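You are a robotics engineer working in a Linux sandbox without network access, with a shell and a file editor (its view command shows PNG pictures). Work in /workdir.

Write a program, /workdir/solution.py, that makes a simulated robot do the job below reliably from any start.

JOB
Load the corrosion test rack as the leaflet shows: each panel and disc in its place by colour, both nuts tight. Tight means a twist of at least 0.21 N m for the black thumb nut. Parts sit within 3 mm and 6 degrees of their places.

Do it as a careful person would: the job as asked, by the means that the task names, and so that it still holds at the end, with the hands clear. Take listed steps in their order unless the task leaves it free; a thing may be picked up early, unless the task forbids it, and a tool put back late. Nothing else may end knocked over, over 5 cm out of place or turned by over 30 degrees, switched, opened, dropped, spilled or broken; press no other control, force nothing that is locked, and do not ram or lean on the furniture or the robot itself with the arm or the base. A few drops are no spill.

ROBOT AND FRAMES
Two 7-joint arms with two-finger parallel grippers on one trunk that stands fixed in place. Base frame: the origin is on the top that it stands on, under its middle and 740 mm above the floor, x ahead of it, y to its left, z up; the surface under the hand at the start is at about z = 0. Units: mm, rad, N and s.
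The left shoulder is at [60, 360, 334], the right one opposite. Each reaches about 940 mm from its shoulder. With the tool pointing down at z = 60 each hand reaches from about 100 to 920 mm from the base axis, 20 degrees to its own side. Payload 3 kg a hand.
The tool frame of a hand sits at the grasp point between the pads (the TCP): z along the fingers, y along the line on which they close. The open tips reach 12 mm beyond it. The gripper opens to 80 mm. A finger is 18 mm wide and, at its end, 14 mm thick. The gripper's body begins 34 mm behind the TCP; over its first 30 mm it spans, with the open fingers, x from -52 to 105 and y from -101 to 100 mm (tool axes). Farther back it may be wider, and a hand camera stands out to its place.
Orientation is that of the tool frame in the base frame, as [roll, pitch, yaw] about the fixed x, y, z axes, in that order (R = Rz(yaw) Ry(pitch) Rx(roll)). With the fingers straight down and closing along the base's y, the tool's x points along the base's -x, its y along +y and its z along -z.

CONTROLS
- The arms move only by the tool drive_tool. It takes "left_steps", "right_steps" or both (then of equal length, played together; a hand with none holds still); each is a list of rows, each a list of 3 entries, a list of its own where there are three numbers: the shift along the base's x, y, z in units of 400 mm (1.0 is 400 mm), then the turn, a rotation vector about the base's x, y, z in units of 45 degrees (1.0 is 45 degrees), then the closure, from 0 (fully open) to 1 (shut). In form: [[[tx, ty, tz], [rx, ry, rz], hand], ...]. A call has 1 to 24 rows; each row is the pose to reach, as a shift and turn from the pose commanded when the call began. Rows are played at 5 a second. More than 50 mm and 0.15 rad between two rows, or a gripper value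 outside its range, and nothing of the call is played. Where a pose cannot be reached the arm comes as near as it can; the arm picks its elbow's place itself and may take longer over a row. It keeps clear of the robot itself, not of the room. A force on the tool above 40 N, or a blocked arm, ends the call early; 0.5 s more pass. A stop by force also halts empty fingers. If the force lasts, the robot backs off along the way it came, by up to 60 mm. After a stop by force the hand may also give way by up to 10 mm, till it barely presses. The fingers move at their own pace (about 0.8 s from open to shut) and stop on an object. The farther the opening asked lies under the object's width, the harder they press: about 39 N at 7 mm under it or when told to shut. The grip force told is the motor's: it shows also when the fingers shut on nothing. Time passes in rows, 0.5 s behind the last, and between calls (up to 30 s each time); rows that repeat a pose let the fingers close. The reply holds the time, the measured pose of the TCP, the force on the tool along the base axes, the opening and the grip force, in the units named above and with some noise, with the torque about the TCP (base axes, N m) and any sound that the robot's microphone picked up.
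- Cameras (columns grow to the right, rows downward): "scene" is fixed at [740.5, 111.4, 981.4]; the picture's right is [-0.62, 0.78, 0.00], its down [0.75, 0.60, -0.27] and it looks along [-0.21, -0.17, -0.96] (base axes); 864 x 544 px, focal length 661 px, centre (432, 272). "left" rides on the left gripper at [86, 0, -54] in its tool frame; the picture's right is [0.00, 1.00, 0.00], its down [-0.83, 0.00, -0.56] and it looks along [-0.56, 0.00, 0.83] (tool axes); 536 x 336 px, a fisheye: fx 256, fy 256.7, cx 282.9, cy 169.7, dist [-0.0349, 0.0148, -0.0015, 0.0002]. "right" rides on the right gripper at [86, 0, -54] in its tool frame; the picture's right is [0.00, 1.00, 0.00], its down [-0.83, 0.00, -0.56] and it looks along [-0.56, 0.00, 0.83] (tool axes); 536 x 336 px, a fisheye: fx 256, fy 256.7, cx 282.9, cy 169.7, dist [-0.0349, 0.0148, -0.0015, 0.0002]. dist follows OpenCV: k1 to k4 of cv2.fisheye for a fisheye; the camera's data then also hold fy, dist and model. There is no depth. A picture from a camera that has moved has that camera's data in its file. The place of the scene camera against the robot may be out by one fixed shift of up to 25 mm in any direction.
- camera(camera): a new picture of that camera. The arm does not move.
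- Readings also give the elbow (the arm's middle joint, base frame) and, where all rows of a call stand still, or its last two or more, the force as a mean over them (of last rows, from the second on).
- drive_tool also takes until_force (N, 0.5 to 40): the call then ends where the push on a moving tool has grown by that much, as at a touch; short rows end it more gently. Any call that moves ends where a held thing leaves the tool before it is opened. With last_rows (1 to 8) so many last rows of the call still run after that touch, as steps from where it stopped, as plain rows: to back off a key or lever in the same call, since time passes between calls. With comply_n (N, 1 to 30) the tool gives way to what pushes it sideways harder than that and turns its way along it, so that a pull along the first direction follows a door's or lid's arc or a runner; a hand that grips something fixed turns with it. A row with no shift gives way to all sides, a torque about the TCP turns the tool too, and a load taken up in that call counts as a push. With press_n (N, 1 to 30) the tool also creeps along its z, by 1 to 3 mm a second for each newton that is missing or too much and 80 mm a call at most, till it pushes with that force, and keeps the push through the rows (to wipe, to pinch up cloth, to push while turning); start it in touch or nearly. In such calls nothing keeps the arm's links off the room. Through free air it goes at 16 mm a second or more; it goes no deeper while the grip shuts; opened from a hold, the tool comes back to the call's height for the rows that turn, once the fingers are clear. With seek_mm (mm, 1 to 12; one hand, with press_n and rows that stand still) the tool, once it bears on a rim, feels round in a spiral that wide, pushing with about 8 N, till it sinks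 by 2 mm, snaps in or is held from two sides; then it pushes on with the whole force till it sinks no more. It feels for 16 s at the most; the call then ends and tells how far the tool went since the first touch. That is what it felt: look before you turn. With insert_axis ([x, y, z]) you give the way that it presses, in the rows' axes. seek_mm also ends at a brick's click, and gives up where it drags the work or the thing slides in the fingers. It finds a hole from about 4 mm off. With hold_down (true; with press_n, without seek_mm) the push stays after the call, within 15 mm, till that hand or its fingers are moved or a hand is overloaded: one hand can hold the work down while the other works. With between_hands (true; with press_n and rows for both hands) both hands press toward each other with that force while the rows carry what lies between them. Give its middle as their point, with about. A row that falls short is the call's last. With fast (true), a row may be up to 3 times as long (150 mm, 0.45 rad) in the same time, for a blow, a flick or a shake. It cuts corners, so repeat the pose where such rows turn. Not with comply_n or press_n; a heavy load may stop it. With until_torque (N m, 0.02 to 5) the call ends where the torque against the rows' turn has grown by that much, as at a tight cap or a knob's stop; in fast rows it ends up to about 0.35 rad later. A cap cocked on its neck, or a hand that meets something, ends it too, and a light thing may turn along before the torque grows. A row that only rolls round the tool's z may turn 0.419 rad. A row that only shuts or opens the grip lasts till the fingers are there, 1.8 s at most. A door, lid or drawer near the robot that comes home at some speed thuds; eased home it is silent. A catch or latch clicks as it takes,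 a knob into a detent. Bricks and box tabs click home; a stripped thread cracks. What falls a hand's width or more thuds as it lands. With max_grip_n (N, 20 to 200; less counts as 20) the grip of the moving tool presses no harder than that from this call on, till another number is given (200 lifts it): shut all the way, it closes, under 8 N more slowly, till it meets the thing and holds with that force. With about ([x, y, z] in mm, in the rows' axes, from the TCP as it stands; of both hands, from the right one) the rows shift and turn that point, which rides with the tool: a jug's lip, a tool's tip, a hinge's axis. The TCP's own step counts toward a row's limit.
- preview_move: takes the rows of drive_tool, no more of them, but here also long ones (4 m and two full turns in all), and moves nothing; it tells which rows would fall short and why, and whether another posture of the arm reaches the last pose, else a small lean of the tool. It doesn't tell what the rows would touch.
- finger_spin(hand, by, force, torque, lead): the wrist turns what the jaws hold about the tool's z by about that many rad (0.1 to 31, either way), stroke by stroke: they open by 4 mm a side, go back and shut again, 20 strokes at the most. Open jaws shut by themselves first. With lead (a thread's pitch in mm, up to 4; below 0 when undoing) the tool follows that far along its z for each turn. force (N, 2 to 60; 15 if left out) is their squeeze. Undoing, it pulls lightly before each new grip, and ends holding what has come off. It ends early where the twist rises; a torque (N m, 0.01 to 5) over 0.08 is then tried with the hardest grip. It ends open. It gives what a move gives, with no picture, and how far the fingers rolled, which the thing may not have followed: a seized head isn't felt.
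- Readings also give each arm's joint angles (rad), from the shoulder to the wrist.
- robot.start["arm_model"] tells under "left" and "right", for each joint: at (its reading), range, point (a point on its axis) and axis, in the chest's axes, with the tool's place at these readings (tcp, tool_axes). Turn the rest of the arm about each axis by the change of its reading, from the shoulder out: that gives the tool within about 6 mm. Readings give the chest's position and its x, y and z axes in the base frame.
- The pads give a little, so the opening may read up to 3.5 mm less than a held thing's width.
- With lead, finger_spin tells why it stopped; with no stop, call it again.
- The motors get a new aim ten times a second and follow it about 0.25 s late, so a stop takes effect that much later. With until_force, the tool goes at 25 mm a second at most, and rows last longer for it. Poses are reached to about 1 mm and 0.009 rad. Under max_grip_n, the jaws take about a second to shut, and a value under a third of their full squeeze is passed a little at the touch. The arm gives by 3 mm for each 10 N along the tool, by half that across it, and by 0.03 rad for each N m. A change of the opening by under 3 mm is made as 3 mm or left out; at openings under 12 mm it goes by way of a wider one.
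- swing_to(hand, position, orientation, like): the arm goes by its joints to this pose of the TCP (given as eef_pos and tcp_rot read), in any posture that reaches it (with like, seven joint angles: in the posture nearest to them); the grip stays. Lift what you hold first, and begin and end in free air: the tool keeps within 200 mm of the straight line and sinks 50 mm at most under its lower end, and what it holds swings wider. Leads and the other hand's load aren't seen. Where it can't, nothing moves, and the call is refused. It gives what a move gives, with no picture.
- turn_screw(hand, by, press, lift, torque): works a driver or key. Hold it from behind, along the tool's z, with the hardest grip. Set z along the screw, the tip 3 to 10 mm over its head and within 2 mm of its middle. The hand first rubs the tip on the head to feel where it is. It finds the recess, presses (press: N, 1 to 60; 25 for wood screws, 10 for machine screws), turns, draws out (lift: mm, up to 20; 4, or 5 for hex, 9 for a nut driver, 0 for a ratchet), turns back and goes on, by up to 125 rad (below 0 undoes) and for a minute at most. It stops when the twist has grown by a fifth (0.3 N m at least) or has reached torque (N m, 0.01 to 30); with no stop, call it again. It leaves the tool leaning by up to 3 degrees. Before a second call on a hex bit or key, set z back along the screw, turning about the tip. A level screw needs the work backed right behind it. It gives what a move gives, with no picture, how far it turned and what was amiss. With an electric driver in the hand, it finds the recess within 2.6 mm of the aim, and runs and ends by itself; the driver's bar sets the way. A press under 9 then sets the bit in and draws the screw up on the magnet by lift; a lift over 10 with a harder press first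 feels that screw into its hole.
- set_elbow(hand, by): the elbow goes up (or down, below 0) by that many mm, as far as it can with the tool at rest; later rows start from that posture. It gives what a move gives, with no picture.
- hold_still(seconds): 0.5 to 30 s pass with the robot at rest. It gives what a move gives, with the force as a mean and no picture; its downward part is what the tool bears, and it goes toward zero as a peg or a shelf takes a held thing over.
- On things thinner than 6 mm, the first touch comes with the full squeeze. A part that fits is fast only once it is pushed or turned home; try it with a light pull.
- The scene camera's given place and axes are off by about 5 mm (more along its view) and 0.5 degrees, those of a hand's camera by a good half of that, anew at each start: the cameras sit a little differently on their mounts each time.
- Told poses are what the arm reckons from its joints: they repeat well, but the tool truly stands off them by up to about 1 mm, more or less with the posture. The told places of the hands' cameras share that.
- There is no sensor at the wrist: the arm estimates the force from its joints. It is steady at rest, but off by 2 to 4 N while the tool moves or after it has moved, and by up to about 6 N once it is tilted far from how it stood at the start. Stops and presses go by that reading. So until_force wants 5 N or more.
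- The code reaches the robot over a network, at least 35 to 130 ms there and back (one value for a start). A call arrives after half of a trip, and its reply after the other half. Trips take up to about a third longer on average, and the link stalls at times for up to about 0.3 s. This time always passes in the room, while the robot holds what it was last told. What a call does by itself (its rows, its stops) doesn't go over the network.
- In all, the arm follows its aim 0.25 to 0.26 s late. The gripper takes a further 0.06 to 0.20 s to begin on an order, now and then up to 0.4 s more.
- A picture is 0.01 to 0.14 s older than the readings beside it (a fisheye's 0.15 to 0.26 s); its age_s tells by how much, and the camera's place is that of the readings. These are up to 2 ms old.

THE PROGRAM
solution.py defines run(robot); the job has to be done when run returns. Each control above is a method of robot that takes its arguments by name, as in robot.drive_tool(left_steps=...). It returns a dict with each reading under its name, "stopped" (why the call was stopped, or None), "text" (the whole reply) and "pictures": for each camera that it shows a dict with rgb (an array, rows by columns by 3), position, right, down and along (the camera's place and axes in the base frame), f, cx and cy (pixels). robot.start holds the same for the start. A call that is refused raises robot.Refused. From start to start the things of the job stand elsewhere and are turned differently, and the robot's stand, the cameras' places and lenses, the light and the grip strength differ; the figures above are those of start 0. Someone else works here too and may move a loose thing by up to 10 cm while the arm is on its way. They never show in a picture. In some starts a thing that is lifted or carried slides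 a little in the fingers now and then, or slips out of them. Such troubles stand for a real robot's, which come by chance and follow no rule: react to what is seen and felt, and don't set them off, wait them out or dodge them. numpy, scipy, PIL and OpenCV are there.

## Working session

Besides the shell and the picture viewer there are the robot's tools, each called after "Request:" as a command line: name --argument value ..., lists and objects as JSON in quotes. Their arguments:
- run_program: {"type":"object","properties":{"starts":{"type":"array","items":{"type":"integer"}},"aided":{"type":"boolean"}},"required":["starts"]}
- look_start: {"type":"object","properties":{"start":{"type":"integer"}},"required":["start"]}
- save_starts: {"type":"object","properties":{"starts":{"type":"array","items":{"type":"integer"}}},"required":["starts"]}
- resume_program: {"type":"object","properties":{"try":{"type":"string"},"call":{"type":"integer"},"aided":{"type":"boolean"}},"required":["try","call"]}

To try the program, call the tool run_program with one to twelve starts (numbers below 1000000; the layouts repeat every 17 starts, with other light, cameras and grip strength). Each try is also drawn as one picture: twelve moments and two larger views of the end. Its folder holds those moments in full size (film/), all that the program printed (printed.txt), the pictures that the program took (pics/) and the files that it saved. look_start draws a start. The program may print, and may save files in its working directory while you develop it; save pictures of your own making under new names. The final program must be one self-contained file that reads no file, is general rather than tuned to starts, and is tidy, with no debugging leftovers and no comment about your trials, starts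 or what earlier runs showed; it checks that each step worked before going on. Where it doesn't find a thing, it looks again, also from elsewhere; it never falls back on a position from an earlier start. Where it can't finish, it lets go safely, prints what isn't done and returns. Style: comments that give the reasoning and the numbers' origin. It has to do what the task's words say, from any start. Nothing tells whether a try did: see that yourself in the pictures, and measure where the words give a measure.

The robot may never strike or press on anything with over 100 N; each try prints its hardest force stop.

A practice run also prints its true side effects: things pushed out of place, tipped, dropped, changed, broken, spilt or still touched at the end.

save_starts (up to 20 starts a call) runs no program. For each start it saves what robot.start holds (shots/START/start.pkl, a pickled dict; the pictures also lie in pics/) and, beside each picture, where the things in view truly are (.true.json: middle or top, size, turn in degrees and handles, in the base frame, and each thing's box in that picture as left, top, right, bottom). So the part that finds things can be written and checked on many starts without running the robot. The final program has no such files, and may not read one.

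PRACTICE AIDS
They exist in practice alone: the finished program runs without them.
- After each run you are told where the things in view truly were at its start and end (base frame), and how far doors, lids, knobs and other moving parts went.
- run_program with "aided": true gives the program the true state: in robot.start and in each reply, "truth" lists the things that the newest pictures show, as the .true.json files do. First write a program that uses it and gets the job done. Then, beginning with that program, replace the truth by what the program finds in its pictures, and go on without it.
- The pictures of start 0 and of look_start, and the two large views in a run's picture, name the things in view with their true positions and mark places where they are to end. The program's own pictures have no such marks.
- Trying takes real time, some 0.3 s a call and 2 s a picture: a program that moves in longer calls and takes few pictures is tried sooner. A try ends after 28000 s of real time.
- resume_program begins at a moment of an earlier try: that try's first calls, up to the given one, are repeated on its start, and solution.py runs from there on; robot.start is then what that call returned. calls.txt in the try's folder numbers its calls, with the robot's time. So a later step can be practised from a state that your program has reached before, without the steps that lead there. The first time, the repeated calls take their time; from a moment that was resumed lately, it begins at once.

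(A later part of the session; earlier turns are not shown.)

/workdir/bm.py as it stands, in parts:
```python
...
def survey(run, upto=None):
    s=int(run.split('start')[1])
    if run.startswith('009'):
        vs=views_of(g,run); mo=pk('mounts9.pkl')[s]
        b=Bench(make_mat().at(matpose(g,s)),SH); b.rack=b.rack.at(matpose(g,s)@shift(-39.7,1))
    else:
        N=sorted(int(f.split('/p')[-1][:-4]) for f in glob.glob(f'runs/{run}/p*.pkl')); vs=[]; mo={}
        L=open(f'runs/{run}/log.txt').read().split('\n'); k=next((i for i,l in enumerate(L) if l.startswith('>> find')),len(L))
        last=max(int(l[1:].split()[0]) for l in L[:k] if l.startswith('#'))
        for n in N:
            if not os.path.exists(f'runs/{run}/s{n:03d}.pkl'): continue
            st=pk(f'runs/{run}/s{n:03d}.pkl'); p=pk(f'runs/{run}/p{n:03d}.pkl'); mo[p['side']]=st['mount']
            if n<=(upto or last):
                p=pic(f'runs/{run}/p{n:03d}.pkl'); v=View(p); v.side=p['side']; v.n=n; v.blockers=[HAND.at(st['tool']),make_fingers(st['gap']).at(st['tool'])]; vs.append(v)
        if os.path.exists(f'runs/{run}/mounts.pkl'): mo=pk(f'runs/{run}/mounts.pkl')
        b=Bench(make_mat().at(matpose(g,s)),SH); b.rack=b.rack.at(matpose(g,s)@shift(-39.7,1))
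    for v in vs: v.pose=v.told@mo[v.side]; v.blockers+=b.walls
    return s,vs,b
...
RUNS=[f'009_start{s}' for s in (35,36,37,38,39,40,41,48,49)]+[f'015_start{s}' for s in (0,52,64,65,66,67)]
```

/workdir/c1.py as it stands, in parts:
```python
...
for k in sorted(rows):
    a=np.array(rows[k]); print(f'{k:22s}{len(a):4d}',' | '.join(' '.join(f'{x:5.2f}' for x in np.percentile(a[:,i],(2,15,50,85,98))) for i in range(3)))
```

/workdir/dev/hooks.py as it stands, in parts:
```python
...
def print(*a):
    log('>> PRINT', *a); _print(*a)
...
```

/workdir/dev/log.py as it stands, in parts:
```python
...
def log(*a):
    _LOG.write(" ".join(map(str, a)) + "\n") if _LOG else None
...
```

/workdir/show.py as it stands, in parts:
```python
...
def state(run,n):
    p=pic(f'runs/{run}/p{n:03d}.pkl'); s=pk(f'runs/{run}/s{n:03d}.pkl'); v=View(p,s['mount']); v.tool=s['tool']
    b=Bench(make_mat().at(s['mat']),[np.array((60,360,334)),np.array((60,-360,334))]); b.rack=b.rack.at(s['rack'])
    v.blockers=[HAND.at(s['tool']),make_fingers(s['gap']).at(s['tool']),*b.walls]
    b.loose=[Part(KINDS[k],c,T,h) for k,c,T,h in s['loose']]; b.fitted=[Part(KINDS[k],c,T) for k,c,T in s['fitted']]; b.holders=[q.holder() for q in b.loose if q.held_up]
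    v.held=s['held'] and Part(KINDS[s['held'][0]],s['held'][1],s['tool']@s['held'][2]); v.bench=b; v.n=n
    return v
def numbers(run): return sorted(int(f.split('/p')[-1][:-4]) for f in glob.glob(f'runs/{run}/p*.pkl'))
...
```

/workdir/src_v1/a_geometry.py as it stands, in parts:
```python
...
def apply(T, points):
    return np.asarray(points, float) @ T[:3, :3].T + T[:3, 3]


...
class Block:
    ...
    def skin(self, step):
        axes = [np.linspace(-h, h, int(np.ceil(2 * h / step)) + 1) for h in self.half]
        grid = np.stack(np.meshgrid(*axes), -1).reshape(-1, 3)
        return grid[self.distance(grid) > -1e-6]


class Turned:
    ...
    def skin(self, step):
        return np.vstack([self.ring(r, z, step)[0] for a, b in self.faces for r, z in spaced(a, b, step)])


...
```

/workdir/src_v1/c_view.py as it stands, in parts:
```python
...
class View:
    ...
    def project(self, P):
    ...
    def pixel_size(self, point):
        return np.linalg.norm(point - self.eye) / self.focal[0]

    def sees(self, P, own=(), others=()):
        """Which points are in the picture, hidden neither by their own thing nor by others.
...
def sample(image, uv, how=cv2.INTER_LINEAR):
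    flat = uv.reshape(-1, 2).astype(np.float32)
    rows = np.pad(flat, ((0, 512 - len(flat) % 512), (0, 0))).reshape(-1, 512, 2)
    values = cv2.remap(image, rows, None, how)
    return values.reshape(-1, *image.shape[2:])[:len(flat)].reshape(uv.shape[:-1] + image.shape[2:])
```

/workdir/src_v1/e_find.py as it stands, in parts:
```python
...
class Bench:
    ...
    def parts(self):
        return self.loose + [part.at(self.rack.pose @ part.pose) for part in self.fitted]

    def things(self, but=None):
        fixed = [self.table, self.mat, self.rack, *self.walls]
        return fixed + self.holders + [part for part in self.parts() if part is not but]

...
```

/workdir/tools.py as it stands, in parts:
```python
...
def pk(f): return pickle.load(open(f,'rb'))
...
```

View /workdir/v/m.png

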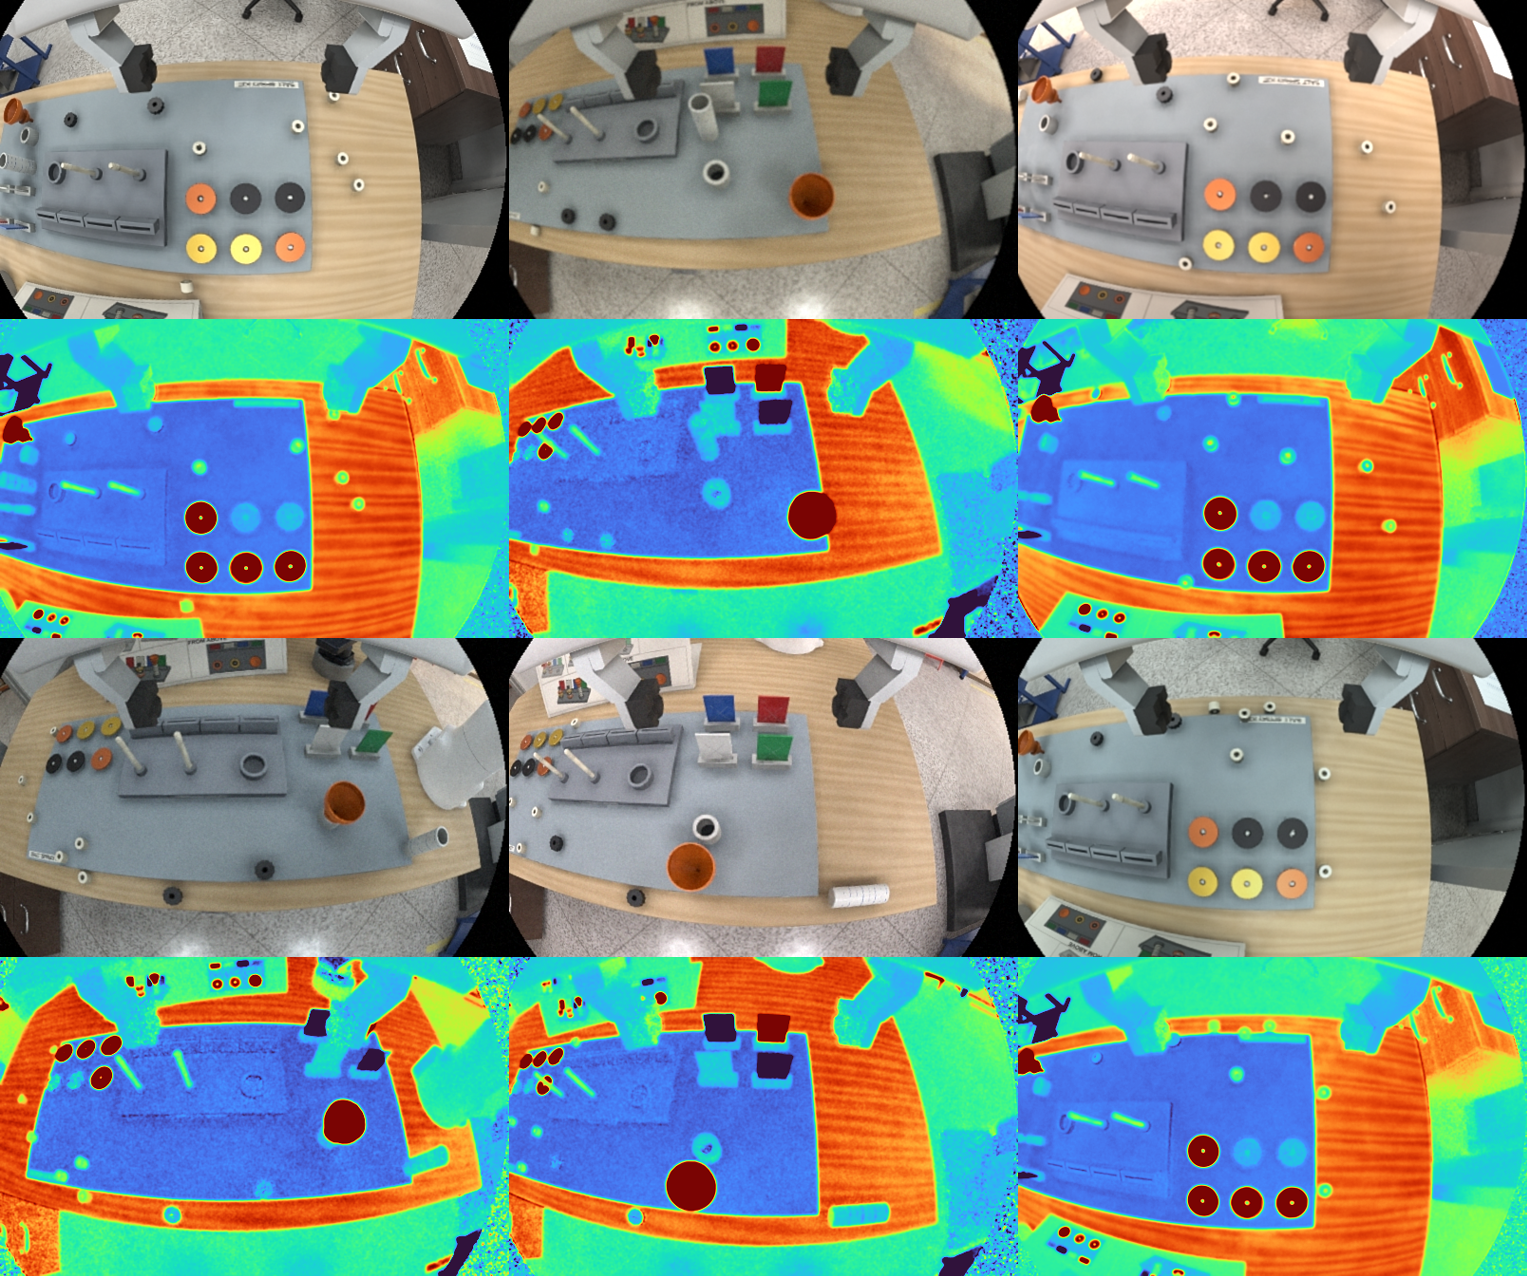

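```bash
cd /workdir
cp -r src src_v1; cat > c3.py <<'E'
from bm import *
from show import state, numbers
def feat(rgb):
    r,g_,b=np.moveaxis(np.log(rgb+8),-1,0); return np.stack([r-g_,g_-b,g_],-1)
import matplotlib; matplotlib.use('Agg'); import matplotlib.pyplot as plt
fig,ax=plt.subplots(1,2,figsize=(15,7)); col={}
for run in RUNS[9:]+['011_start61']:
    N=numbers(run); N=[n for n in N if os.path.exists(f'runs/{run}/s{n:03d}.pkl')]; cast={}
    for n in N[:12]+N[12::3]:
        v=state(run,n); b=v.bench; side=pk(f'runs/{run}/p{n:03d}.pkl')['side']
        if side not in cast:
            if n==N[0] or side=='left':
                matP=apply(b.mat.pose,list(itertools.product(range(-130,131,12),range(-325,326,12),[8.5]))); ok=v.sees(matP,[],[b.rack])
                if ok.sum()>100: cast[side]=np.median(feat(sample(v.smooth,v.project(matP[ok]))),0)
            continue
        for p in b.parts()+[b.rack]:
            if v.pixel_size(p.place)>1.2: continue
            P=p.skin(3.0); P=P[np.random.permutation(len(P))[:150]]; ok=v.sees(P,[p],[t for t in b.things() if t.name!=p.name])
            if ok.sum()>30:
                f=np.median(feat(sample(v.smooth,v.project(P[ok]))),0)-cast[side]; col.setdefault(p.name,[]).append(f)
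for k,a in col.items():
    a=np.array(a); print(f'{k:16s}',len(a),' | '.join(' '.join(f'{x:5.2f}' for x in np.percentile(a[:,i],(3,15,50,85,97))) for i in range(3)))
E
python3 -c "import matplotlib" 2>&1; sed -i '/matplotlib/d; s/^fig,ax=.*; col={}/col={}/' c3.py; time python3 c3.py
```

```text
Traceback (most recent call last):
  File "<string>", line 1, in <module>
    import matplotlib
ModuleNotFoundError: No module named 'matplotlib'
rack             73  0.02  0.02  0.02  0.03  0.03 | -0.02 -0.02 -0.01 -0.01 -0.01 | -0.59 -0.47 -0.27 -0.18 -0.14
red panel        40  0.20  0.36  0.93  1.18  1.25 | -0.02 -0.00  0.03  0.05  0.08 | -1.41 -1.29 -1.10 -0.34 -0.01
blue panel       32 -0.51 -0.44 -0.20 -0.02  0.02 | -0.58 -0.55 -0.40 -0.10  0.53 | -0.83 -0.78 -0.61 -0.34 -0.24
green panel      34 -0.85 -0.82 -0.53 -0.20 -0.03 |  0.14  0.25  0.41  0.52  0.54 | -0.71 -0.59 -0.39 -0.23 -0.08
orange funnel    16  0.50  0.60  0.67  0.79  0.82 |  0.36  0.53  0.63  0.86  1.12 | -1.26 -1.07 -0.76 -0.59 -0.53
white spacer     136  0.03  0.05  0.08  0.11  0.15 |  0.06  0.08  0.11  0.16  0.21 | -0.63 -0.39 -0.16  0.02  0.18
white panel      26  0.05  0.05  0.05  0.07  0.35 |  0.03  0.05  0.05  0.06  0.27 | -0.61 -0.23 -0.02  0.09  0.14
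collector tube   8  0.04  0.04  0.05  0.06  0.06 |  0.03  0.04  0.04  0.05  0.05 | -0.28 -0.27 -0.07 -0.04 -0.04
black nut        28  0.02  0.04  0.05  0.06  0.71 | -0.01  0.00  0.02  0.02  0.99 | -1.08 -0.96 -0.80 -0.55 -0.47
steel disc       74  0.05  0.06  0.07  0.07  0.17 | -0.00  0.00  0.01  0.03  0.23 | -1.58 -1.30 -0.90 -0.67 -0.60
copper disc      71  0.26  0.46  0.59  0.62  0.65 |  0.11  0.40  0.47  0.51  0.53 | -1.03 -0.76 -0.38 -0.05  0.08
brass disc       89  0.09  0.19  0.23  0.25  0.29 |  0.35  0.67  0.77  0.83  0.86 | -0.74 -0.34 -0.03  0.22  0.33
real	0m22.142s
user	0m21.717s
sys	0m0.242s
```

```bash
cd /workdir; ls; cat build.sh; wc -l src/*.py
```

```text
__pycache__
bm.py
build.sh
c1.py
c2.py
c3.py
cal1.py
calL0.npy
calR0.npy
calR0b.npy
dev
exp
fit_rack.py
m2.py
mix.py
mounts9.pkl
o1.txt
o2.txt
pics
runs
shots
show.py
solution.py
src
src_v1
start0
t1.py
t2.py
t3.py
t4.py
t5.py
t6.py
t7.py
t8.py
t9.py
tools.py
tp.py
v
#!/bin/bash
# usage: build.sh [extra files]
cd /workdir; cat src/*.py "$@" > solution.py; python3 -m py_compile solution.py
  224 src/a_geometry.py
  169 src/b_kit.py
  164 src/c_view.py
   87 src/d_fit.py
  199 src/e_find.py
  168 src/f_arm.py
  123 src/g_plan.py
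  495 src/h_job.py
 1629 total
```

```bash
cd /workdir; cat src/a_geometry.py src/b_kit.py src/c_view.py
```

```text
import copy
import itertools
from collections import Counter
from contextlib import contextmanager
from dataclasses import dataclass
from operator import itemgetter

import cv2
import numpy as np
from scipy.spatial.transform import Rotation

X, Y, Z = np.eye(3)


# ---------------------------------------------------------------- frames

def shift(x=0.0, y=0.0, z=0.0):
    T = np.eye(4)
    T[:3, 3] = x, y, z
    return T


def turn(axis, degrees):
    T = np.eye(4)
    T[:3, :3] = Rotation.from_rotvec(unit(axis) * np.radians(degrees)).as_matrix()
    return T


def raised(T, height):
    return shift(z=height) @ T


def unit(v):
    v = np.asarray(v, float)
    return v / np.maximum(np.linalg.norm(v, axis=-1, keepdims=True), 1e-12)


def inv(T):
    return np.linalg.inv(T)


def apply(T, points):
    return np.asarray(points, float) @ T[:3, :3].T + T[:3, 3]


def nudge(T, twist):
    """T shifted by twist[:3] and turned about its own origin by twist[3:] (base axes)."""
    moved = T.copy()
    moved[:3, :3] = Rotation.from_rotvec(twist[3:]).as_matrix() @ T[:3, :3]
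    moved[:3, 3] += twist[:3]
    return moved


def twist_to(A, B):
    """The twist that nudges A onto B."""
    return np.r_[B[:3, 3] - A[:3, 3], Rotation.from_matrix(B[:3, :3] @ A[:3, :3].T).as_rotvec()]


def angle(a, b):
    return np.degrees(np.arccos(np.clip(unit(a) @ unit(b), -1, 1)))


def heading(v):
    return np.degrees(np.arctan2(v[1], v[0]))


def levelled(T):
    """The pose flat on the table that comes nearest to T."""
    return shift(*T[:2, 3]) @ turn(Z, heading(T[:3, 0]))


def spaced(a, b, step):
    """Points between a and b, about step apart, the ends left out."""
    a, b = np.asarray(a, float), np.asarray(b, float)
    n = max(1, int(round(np.linalg.norm(b - a) / step)))
    return a + (b - a) * ((np.arange(n) + 0.5) / n)[:, None]


# ---------------------------------------------------------------- solids

class Block:
    """A box about its middle; with only_top, just the rim of its top face shows."""

    def __init__(self, size, at=None, only_top=False):
        self.half = np.array(size, float) / 2
        self.at = np.eye(4) if at is None else at
        self.low, self.high = -self.half, self.half
        self.only_top = only_top

    def distance(self, P):
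        q = np.abs(P) - self.half
        return np.linalg.norm(np.maximum(q, 0), axis=-1) + np.minimum(q.max(axis=-1), 0)

    def edges(self, eye, step):
        points, tangents = [], []
        for k, sa, sb in itertools.product(range(3), (-1, 1), (-1, 1)):
            start = np.roll([-1, sa, sb], k) * self.half
            end = np.roll([1, sa, sb], k) * self.half
            if self.only_top and min(start[2], end[2]) < 0:
                continue
            line = spaced(start, end, step)
            points.append(line)
            tangents.append(np.tile(np.eye(3)[k], (len(line), 1)))
        return np.vstack(points), np.vstack(tangents)

    def skin(self, step):
        axes = [np.linspace(-h, h, int(np.ceil(2 * h / step)) + 1) for h in self.half]
        grid = np.stack(np.meshgrid(*axes), -1).reshape(-1, 3)
        return grid[self.distance(grid) > -1e-6]


class Turned:
    """A solid of revolution about z; outline lists the (radius, z) corners of its section."""

    def __init__(self, outline, at=None):
        self.a = np.array(outline, float)
        self.b = np.roll(self.a, -1, axis=0)
        self.at = np.eye(4) if at is None else at
        r = self.a[:, 0].max()
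        self.low = np.array([-r, -r, self.a[:, 1].min()])
        self.high = np.array([r, r, self.a[:, 1].max()])
        self.faces = [(a, b) for a, b in zip(self.a, self.b) if a[0] > 0 or b[0] > 0]

    def distance(self, P):
        r, z = np.hypot(P[..., 0], P[..., 1]), P[..., 2]
        nearest, inside = np.full(r.shape, np.inf), np.zeros(r.shape, bool)
        for (r0, z0), (r1, z1) in self.faces:
            dr, dz = r1 - r0, z1 - z0
            t = np.clip(((r - r0) * dr + (z - z0) * dz) / (dr * dr + dz * dz), 0, 1)
            nearest = np.minimum(nearest, np.hypot(r - r0 - t * dr, z - z0 - t * dz))
            if dz:
                inside ^= ((z0 > z) != (z1 > z)) & (r < r0 + (z - z0) * dr / dz)
        return np.where(inside, -nearest, nearest)

    @staticmethod
    def ring(r, z, step):
        n = max(12, int(2 * np.pi * r / step))
        a = np.arange(n) * 2 * np.pi / n
        return (np.c_[r * np.cos(a), r * np.sin(a), np.full(n, z)],
                np.c_[-np.sin(a), np.cos(a), np.zeros(n)])

    def edges(self, eye, step):
        """The rims, and the lines along which the eye's rays graze a face."""
        found = [self.ring(r, z, step) for r, z in self.a if r > 0]
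        for (r0, z0), (r1, z1) in self.faces:
            if z0 == z1:
                continue
            cosine = (r0 + (eye[2] - z0) * (r1 - r0) / (z1 - z0)) / max(np.hypot(*eye[:2]), 1e-6)
            if abs(cosine) >= 1:
                continue
            for side in (-1, 1):
                a = np.arctan2(eye[1], eye[0]) + side * np.arccos(cosine)
                out = np.array([np.cos(a), np.sin(a), 0])
                start, end = r0 * out + z0 * Z, r1 * out + z1 * Z
                line = spaced(start, end, step)
                found.append((line, np.tile(unit(end - start), (len(line), 1))))
        return np.vstack([f[0] for f in found]), np.vstack([f[1] for f in found])

    def skin(self, step):
        return np.vstack([self.ring(r, z, step)[0] for a, b in self.faces for r, z in spaced(a, b, step)])


def pipe(outer, inner, low, high, at=None):
    """A straight pipe by its diameters; a rod where inner is 0."""
    return Turned([(inner / 2, low), (outer / 2, low), (outer / 2, high), (inner / 2, high)], at)


class Thing:
    """Solids that move together. Fits use the edges of those in shown."""

    def __init__(self, name, solids, pose=None, shown=None):
        self.name, self.solids = name, solids
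        self.pose = np.eye(4) if pose is None else pose
        self.shown = solids if shown is None else shown

    @property
    def place(self):
        return self.pose[:3, 3]

    @property
    def axis(self):
        return self.pose[:3, 2]

    def at(self, pose):
        moved = copy.copy(self)
        moved.pose = pose
        return moved

    def distance(self, P, within=30.0):
        """Signed distance of the points from the thing, capped at within."""
        P = np.asarray(P, float)
        flat = P.reshape(-1, 3)
        nearest = np.full(len(flat), within)
        if not len(flat):
            return nearest.reshape(P.shape[:-1])
        low, high = flat.min(0) - within, flat.max(0) + within
        for solid in self.solids:
            T = self.pose @ solid.at
            middle = apply(T, (solid.low + solid.high) / 2)
            span = np.abs(T[:3, :3]) @ (solid.high - solid.low) / 2
            if (middle + span < low).any() or (middle - span > high).any():
                continue
            near = np.flatnonzero((np.abs(flat - middle) < span + within).all(1))
            nearest[near] = np.minimum(nearest[near], solid.distance(apply(inv(T), flat[near])))
        return nearest.reshape(P.shape[:-1])

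    def edges(self, eye, step):
        points, tangents = [], []
        for solid in self.shown:
            T = self.pose @ solid.at
            P, D = solid.edges(apply(inv(T), eye), step)
            points.append(apply(T, P))
            tangents.append(D @ T[:3, :3].T)
        return np.vstack(points), np.vstack(tangents)

    def skin(self, step):
        return np.vstack([apply(self.pose @ s.at, s.skin(step)) for s in self.solids])


def distance(things, P, within=30.0):
    nearest = np.full(np.shape(P)[:-1], within)
    for thing in things:
        nearest = np.minimum(nearest, thing.distance(P, within))
    return nearest


# ---------------------------------------------------------------- the kit
# Sizes in mm, measured in the hand cameras' pictures and by the jaws' opening. A thing's frame
# has z up as it stands; parts have their origin in the middle of their length.

MAT_TOP, PLATE_TOP, BOSS_TOP, SOCKET_TOP, STUD_TOP = 8.0, 26.0, 38.0, 41.0, 122.0
MAT_SIZE, PLATE_SIZE = np.array([320.0, 718.0]), np.array([149.0, 269.0])

# The rack's frame lies on the table under the middle of the plate, x from slots to studs.
STUDS = [shift(34.6, -95.0), shift(34.6, -12.0)]
SOCKET = shift(34.6, 85.2)
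SLOTS = [shift(-45.4, y, 49.0) @ turn(Y, -20) for y in (-96, -32, 32, 96)]
SLOT_DEPTH = 18.0


def make_mat():
    """Its frame lies on the table, x away from the leaflet, which stands along a long side."""
    return Thing("mat", [Block((*MAT_SIZE, MAT_TOP), shift(z=MAT_TOP / 2), only_top=True)])


def make_table():
    return Thing("table", [Block((4000, 4000, 100), shift(z=-50))])


def make_leaflet():
    """An A3 card that leans back by 30 degrees, with its prop, in the mat's frame."""
    return Thing("leaflet", [Block((20, 446, 320), shift(-210) @ turn(Y, -30) @ shift(-10, 0, 150)),
                             Block((160, 446, 20), shift(-310, 0, 10))])


def make_robot(shoulders):
    """The trunk's post and the parts of the arms that stand on the table."""
    return Thing("robot", [pipe(130, 0, 0, 110), pipe(50, 0, 110, 600)]
                 + [pipe(width, 0, low, high, shift(*shoulder[:2])) for shoulder in shoulders
                    for width, low, high in ((220, 0, 140), (160, 140, 400))])


def make_rack():
    shown = [Block((*PLATE_SIZE, 18), shift(z=PLATE_TOP - 9), only_top=True),
             pipe(41, 31.5, PLATE_TOP, SOCKET_TOP, SOCKET)]
    for stud in STUDS:
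        shown += [Turned([(0, BOSS_TOP), (3.9, BOSS_TOP), (3.9, STUD_TOP - 1), (3, STUD_TOP), (0, STUD_TOP)], stud),
                  pipe(19.5, 0, PLATE_TOP, BOSS_TOP, stud)]
    shown += [Block((4.1, 49.5, 1), slot @ shift(z=-0.5), only_top=True) for slot in SLOTS]
    blocks = [Block((16, 62, 24), slot @ shift(z=-12)) for slot in SLOTS]
    return Thing("rack", shown + blocks, shown=shown)


def make_fingers(gap):
    """The fingers in the tool frame: the task's figures, the rest as the other camera shows it."""
    solids = []
    for side in (-1, 1):
        solids += [Block((18, 14, 18), shift(0, side * (gap / 2 + 7), 3)),
                   Block((20, 14, 14), shift(0, side * (gap / 2 + 14), -13)),
                   Block((22, 27, 16), shift(0, side * (gap / 2 + 13.5), -28))]
    return Thing("fingers", solids)


# The gripper's body in two tiers, its clamp, the camera, the camera's stalk, the wrist's knob and the wrist.
HAND = Thing("hand", [Block((44, 202, 28), shift(z=-51)), Block((62, 202, 55), shift(z=-90)),
                      Block((24, 40, 40), shift(-41, 0, -64)),
                      Block((30, 30, 24), shift(92, 0, -64) @ turn(Y, -34)),
                      Block((66, 10, 10), shift(55, 0, -79) @ turn(Y, -22)),
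                      Block((80, 190, 40), shift(-38, 0, -140)), pipe(110, 0, -300, -117)])


BULK = np.vstack([HAND.skin(40), make_fingers(80).skin(40)])


@dataclass(eq=False)
class Kind:
    name: str
    solid: object
    tilts: tuple             # the angles from upright at which it lies still on a top
    reversible: bool         # whether it fits either way up
    grips: tuple = ()        # (frame, width): where it can be pinched, the jaws closing along that frame's y
    depth: float = 0.0       # how far beyond the TCP that place is held, so that its foot clears the fingertips
    askew: float = 16.0      # how far the tool may be off its axis as it is fitted, in degrees
    righting: float = 0.0    # from which lean it drops safely onto its foot: half of that which topples it
    holder: object = None    # what it may stand in on the mat, in its own frame
    squeeze: float = 200.0   # the grip's limit in N; 20 is the least, for thin plastic

    @property
    def half(self):
        return self.solid.high[2]

    @property
    def reach(self):
        """How far its middle may lie from that of a patch of its colour."""
        return max(10.0, 0.5 * np.linalg.norm(self.solid.high[1:]))


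BY_ENDS = turn(X, 90)
PANEL = Kind("panel", Block((3, 48, 80)), (90,), True, ((shift(z=33) @ turn(Z, 90), 3), (shift(z=32), 48)),
             askew=61, holder=Block((16, 62, 16), shift(z=-32)))
DISC = Kind("disc", Turned([(4.75, -2.5), (22.6, -2.5), (22.8, 2.3), (4.75, 2.5)]), (0,), True, ((shift(), 46),),
            depth=7.5, righting=40, holder=Turned([(0, -11.5), (15, -11.5), (15, -2.5), (4, -2.5), (4, 8), (0, 8)]))
SPACER = Kind("spacer", pipe(19.8, 9.6, -8, 8), (0, 90), True, ((shift(), 20), (BY_ENDS, 16)), depth=7, righting=26)
NUT = Kind("nut", Turned([(4.2, -8), (8, -8), (8, -4), (13.4, -4), (13.4, 8), (4.2, 8)]), (0, 90, 180), False,
           ((shift(z=2), 27.5), (BY_ENDS, 16)), depth=5, righting=20)
TUBE = Kind("tube", Turned([(0, -45), (15, -45), (15, 45), (12, 45), (12, -42), (0, -42)]), (0, 90), False,
            ((shift(z=36), 30),), depth=4, righting=9, squeeze=20)
FUNNEL = Kind("funnel", Turned([(1.5, -38), (3.2, -38), (3.2, -22), (7, -22), (11, -15), (11, -9), (16, -9), (16, -5),
                                (11, -5), (28.5, 26), (28.5, 38), (26.5, 38), (26.5, 26), (1.5, -20)]),
              (0, 70, 180), False, ((shift(z=32), 57),), depth=4, askew=50, squeeze=20)
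# The cup that the funnel comes in. It stays where it is, and from above it looks like the tube.
CUP = Kind("cup", pipe(34, 24, -15, 15), (0,), True)


class Part(Thing):
    """A part of the kit; held_up tells that it stands in its kind's holder."""

    def __init__(self, kind, colour, pose=None, held_up=False):
        super().__init__(f"{colour} {kind.name}", [kind.solid], pose)
        self.kind, self.colour, self.held_up = kind, colour, held_up

    @property
    def tilt(self):
        tilt = angle(self.axis, Z)
        return min(tilt, 180 - tilt) if self.kind.reversible else tilt

    def rim(self):
        """Points on the edges, which hold the part's extremes in every direction."""
        return self.edges(self.place + 1e6 * self.axis, 2.0)[0]

    def headings(self):
        """The turns about the vertical that make it look different, some 8 mm apart at its ends."""
        if self.kind is not PANEL and not 1 < self.tilt < 179:
            return [0]
        step = min(30, np.degrees(8 / np.linalg.norm(self.rim()[:, :2] - self.place[:2], axis=1).max()))
        return np.arange(0, 180 if self.kind.reversible else 360, step)

    def spins(self):
        """The turns about its own axis that leave it as it is."""
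        return [turn(Z, degrees) for degrees in range(0, 360, 180 if self.kind is PANEL else 15)]

    def holder(self):
        return Thing("holder", [self.kind.holder], self.pose)


# ---------------------------------------------------------------- the leaflet

@dataclass(eq=False)
class Seat:
    name: str
    part: Part      # as it is to end, in the rack's frame
    way: float      # how far it travels along its axis from the first touch to there
    least: float    # and how much of that has to be done before it may be let go


def leaflet_steps():
    """The leaflet's steps 2 to 7 in their order. Slots and studs count from the end away from the socket."""
    for n, (slot, colour) in enumerate(zip(SLOTS, ("red", "white", "blue", "green")), 1):
        yield Seat(f"{colour} panel in slot {n}", Part(PANEL, colour, slot @ shift(z=PANEL.half - SLOT_DEPTH)),
                   SLOT_DEPTH, SLOT_DEPTH - 4)
    layers = [layer for metals in (("steel", "copper"), ("brass", "steel"), ("copper", "brass"))
              for layer in ((DISC, metals), (SPACER, ("white", "white")))] + [(NUT, ("black", "black"))]
    foot = BOSS_TOP
    for kind, colours in layers:
        for n, (stud, colour) in enumerate(zip(STUDS, colours), 1):
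            # 8 mm down a stud nothing comes off it again; the nut meets the thread after 12.
            yield Seat(f"{colour} {kind.name} on stud {n}", Part(kind, colour, stud @ shift(z=foot + kind.half)),
                       STUD_TOP - foot, 8)
        foot += 2 * kind.half
    tube = SOCKET @ shift(z=PLATE_TOP + TUBE.half)
    yield Seat("tube in the socket", Part(TUBE, "collector", tube), SOCKET_TOP - PLATE_TOP, SOCKET_TOP - PLATE_TOP - 4)
    # The funnel rests on its flange, which lies 9 mm under its middle and 29 mm over its tip.
    yield Seat("funnel on the tube", Part(FUNNEL, "orange", tube @ shift(z=TUBE.half + 9)), 29, 26)


# ---------------------------------------------------------------- pictures

class View:
    """One picture with its camera. The told camera place is corrected by mount."""

    def __init__(self, picture, mount=None, blockers=()):
        u, _, vt = np.linalg.svd(np.array([picture[k] for k in ("right", "down", "along")], float).T)
        self.told = shift(*picture["position"])
        self.told[:3, :3] = u @ vt
        self.pose = self.told if mount is None else self.told @ mount
        self.focal = np.array([picture["f"], picture.get("fy", picture["f"])], float)
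        self.centre = np.array([picture["cx"], picture["cy"]], float)
        self.dist = picture["dist"] if picture.get("model") == "fisheye" else None
        self.blockers = list(blockers)
        self.rgb = np.asarray(picture["rgb"])
        self.smooth = cv2.GaussianBlur(self.rgb.astype(np.float32), (0, 0), 0.7)
        self.cache = {}

    @property
    def eye(self):
        return self.pose[:3, 3]

    def project(self, P):
        q = (np.asarray(P, float) - self.eye) @ self.pose[:3, :3]
        if self.dist is None:
            return q[..., :2] / np.maximum(q[..., 2:], 1.0) * self.focal + self.centre
        r = np.hypot(q[..., 0], q[..., 1]) + 1e-9
        theta = np.arctan2(r, q[..., 2])
        bent = theta * np.polyval([*self.dist[::-1], 1], theta ** 2)
        return q[..., :2] * (bent / r)[..., None] * self.focal + self.centre

    def inside(self, uv, border=5):
        """Whether the pixels lie in the picture; a fisheye's goes black beyond about 1.05 rad."""
        size = np.array(self.rgb.shape[1::-1])
        ok = ((uv > border) & (uv < size - 1 - border)).all(-1)
        if self.dist is not None:
            ok &= np.linalg.norm((uv - self.centre) / self.focal, axis=-1) < 1.02
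        return ok

    def pixel_size(self, point):
        return np.linalg.norm(point - self.eye) / self.focal[0]

    def sees(self, P, own=(), others=()):
        """Which points are in the picture, hidden neither by their own thing nor by others.

        The others count as 1 mm larger: beside their outlines an edge can't be told from them.
        """
        ok = self.inside(self.project(P))
        if not ok.any():
            return ok
        Q = P[ok]
        length = np.linalg.norm(self.eye - Q, axis=1, keepdims=True)
        steps = np.r_[0.7, 1.5, np.arange(2.5, min(length.max() - 25, 180), 2.5)]
        rays = Q[:, None] + ((self.eye - Q) / length)[:, None] * np.minimum(steps, length - 25)[..., None]
        free = (distance(own, rays, 0.5) > -0.15).all(1)
        gaps = distance(list(others) + self.blockers, rays, 1.5)
        ok[ok] = free & (gaps[:, :4] > -1.0).all(1) & (gaps[:, 4:] > 1.0).all(1)
        return ok

    def outline(self, thing, others=(), spacing=3.0):
        """Visible edge points of a thing, spacing pixels apart, and their normals in the picture."""
        P, D = thing.edges(self.eye, spacing * self.pixel_size(thing.place))
        along = self.project(P + 0.1 * D) - self.project(P)
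        # An edge that points at the eye has no direction in the picture.
        ok = np.linalg.norm(along, axis=1) > 0.025 / self.pixel_size(thing.place)
        ok[ok] = self.sees(P[ok], [thing], others)
        return P[ok], unit(along[ok])[:, ::-1] * [1, -1]

    def clear(self):
        """1 where the picture shows the scene, 0 where it shows the hand or nothing."""
        if "clear" not in self.cache:
            pixels = np.dstack(np.meshgrid(*map(np.arange, self.rgb.shape[1::-1])))
            mask = self.inside(pixels).astype(np.uint8)
            for thing in self.blockers:
                for solid in thing.solids:
                    P = apply(thing.pose @ solid.at, solid.skin(12))
                    P = P[unit(P - self.eye) @ self.pose[:3, 2] > 0.4]
                    if len(P) > 2:
                        cv2.fillConvexPoly(mask, cv2.convexHull(self.project(P).astype(np.int32)), 0)
            self.cache["clear"] = cv2.erode(mask, np.ones((5, 5))).astype(np.float32)
        return self.cache["clear"]

    def tint(self, colour):
        """0 to 1 for each pixel: how much it has that colour.

        Hues are log ratios against the picture's greys; wood reads (0.17, 0.23), copper
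        (0.55, 0.47), brass (0.2, 0.8). White tops are 0.3 brighter than their surroundings,
        the nuts 1.0 darker; steel is as dark, or bright where it mirrors a lamp.
        """
        if colour not in self.cache:
            def above(value, limit):
                return np.clip((value - limit) / 0.08 + 0.5, 0, 1)

            red, green, blue = np.moveaxis(np.log(self.smooth + 8), -1, 0)
            rg, gb = red - green, green - blue
            grey = (np.hypot(rg, gb) < 0.17) & (green > 4)
            rg, gb = rg - np.median(rg[grey]), gb - np.median(gb[grey])
            light = green - np.log(cv2.medianBlur(np.ascontiguousarray(self.rgb[..., 1]), 121) + 8.0)
            # No part is 60 mm wide all over, as the lamps' pools and the robot's white shell are.
            side = int(min(200, 60 * self.focal[0] / self.eye[2]))
            spot = cv2.morphologyEx(cv2.GaussianBlur(green, (0, 0), 0.8), cv2.MORPH_TOPHAT, np.ones((side, side)))
            plain = above(0.2, np.abs(rg)) * above(0.2, np.abs(gb)) * above(0.29, rg + gb)
            white, black = plain * above(light, 0.1) * above(spot, 0.16), plain * above(-0.5, light)
            orange = above(rg, 0.34) * above(gb, 0.22)
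            tints = {"white": white, "black": black, "steel": np.maximum(white, black),
                     "collector": np.maximum(white, black),
                     "orange": orange, "copper": orange, "brass": above(gb, 0.47) * above(0.36, np.abs(rg)),
                     "red": above(rg, 0.45) * above(0.26, gb), "green": above(-0.25, rg) * above(gb, 0.1),
                     "blue": above(-0.2, gb) * above(0, rg)}
            self.cache.update({name: tint.astype(np.float32) for name, tint in tints.items()})
        return self.cache[colour]

    def tensor(self, blur):
        """Colour gradients as a structure tensor (xx, xy, yy), relative to the local brightness."""
        if blur not in self.cache:
            image = cv2.GaussianBlur(np.sqrt(self.rgb.astype(np.float32) + 8) * 24, (0, 0), blur)
            gx, gy = (cv2.Sobel(image, -1, *d, ksize=3, scale=blur / 8) for d in ((1, 0), (0, 1)))
            self.cache[blur] = np.dstack([(gx * gx).sum(2), (gx * gy).sum(2), (gy * gy).sum(2)])
        return self.cache[blur]

    def support(self, P, normals, blur=1.0):
        """0 to 1 for each point: how clearly the picture has an edge of that direction there."""
        xx, xy, yy = np.moveaxis(sample(self.tensor(blur), self.project(P)), -1, 0)
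        nx, ny = normals[..., 0], normals[..., 1]
        across = np.maximum(xx * nx * nx + 2 * xy * nx * ny + yy * ny * ny, 0)
        clear = np.maximum(np.sqrt(across) - np.sqrt(np.maximum(xx + yy - across, 0)), 0)
        return clear / (clear + 5.0)

    def offsets(self, P, normals, reach):
        """How far along each normal the picture's edge lies, in pixels, and how strong it is."""
        s = np.arange(-reach - 1.0, reach + 1.01, 0.25)
        line = self.project(P)[:, None] + s[:, None] * normals[:, None]
        beside = (normals[:, ::-1] * [1, -1])[:, None]
        profile = sum(sample(self.smooth, line + k * beside, cv2.INTER_CUBIC) for k in (-1, 0, 1)) / 3
        slope, s = np.linalg.norm(profile[:, 4:] - profile[:, :-4], axis=2), s[2:-2]
        a, b, c = slope[:, :-2], slope[:, 1:-1], slope[:, 2:]
        # Of several peaks the strong and near one is meant.
        merit = np.where((b >= a) & (b > c), b, 0) * np.exp(-0.5 * (s[1:-1] / reach) ** 2)
        pick = np.arange(len(P)), merit.argmax(1)
        a, b, c = a[pick], b[pick], c[pick]
        fine = np.clip(0.125 * (a - c) / np.minimum(a - 2 * b + c, -1e-6), -0.25, 0.25)
        return s[1:-1][pick[1]] + fine, np.where(merit[pick] > 0, b, 0)

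    def evidence(self, P, normals, origin, reach):
        """Normal equations (H, g) for the twist about origin that puts the points on their edges."""
        if len(P) < 6:
            return np.zeros((6, 6)), np.zeros(6)
        miss, strength = self.offsets(P, normals, reach)
        uv = self.project(P)
        pull = np.stack([((self.project(P + 0.05 * e) - uv) * normals).sum(1) / 0.05 for e in (X, Y, Z)], 1)
        J = np.hstack([pull, np.cross(P - origin, pull)])
        # Camera grain makes slopes of about 4 grey levels. Neighbours share their errors,
        # so a point counts as good to 1 px only; those far off the rest count less (Cauchy).
        weight = strength ** 2 / (strength ** 2 + 12.0 ** 2) / (1 + (miss / (0.35 * reach)) ** 2)
        return (J.T * weight) @ J, J.T @ (weight * miss)


def sample(image, uv, how=cv2.INTER_LINEAR):
    flat = uv.reshape(-1, 2).astype(np.float32)
    rows = np.pad(flat, ((0, 512 - len(flat) % 512), (0, 0))).reshape(-1, 512, 2)
    values = cv2.remap(image, rows, None, how)
    return values.reshape(-1, *image.shape[2:])[:len(flat)].reshape(uv.shape[:-1] + image.shape[2:])
```

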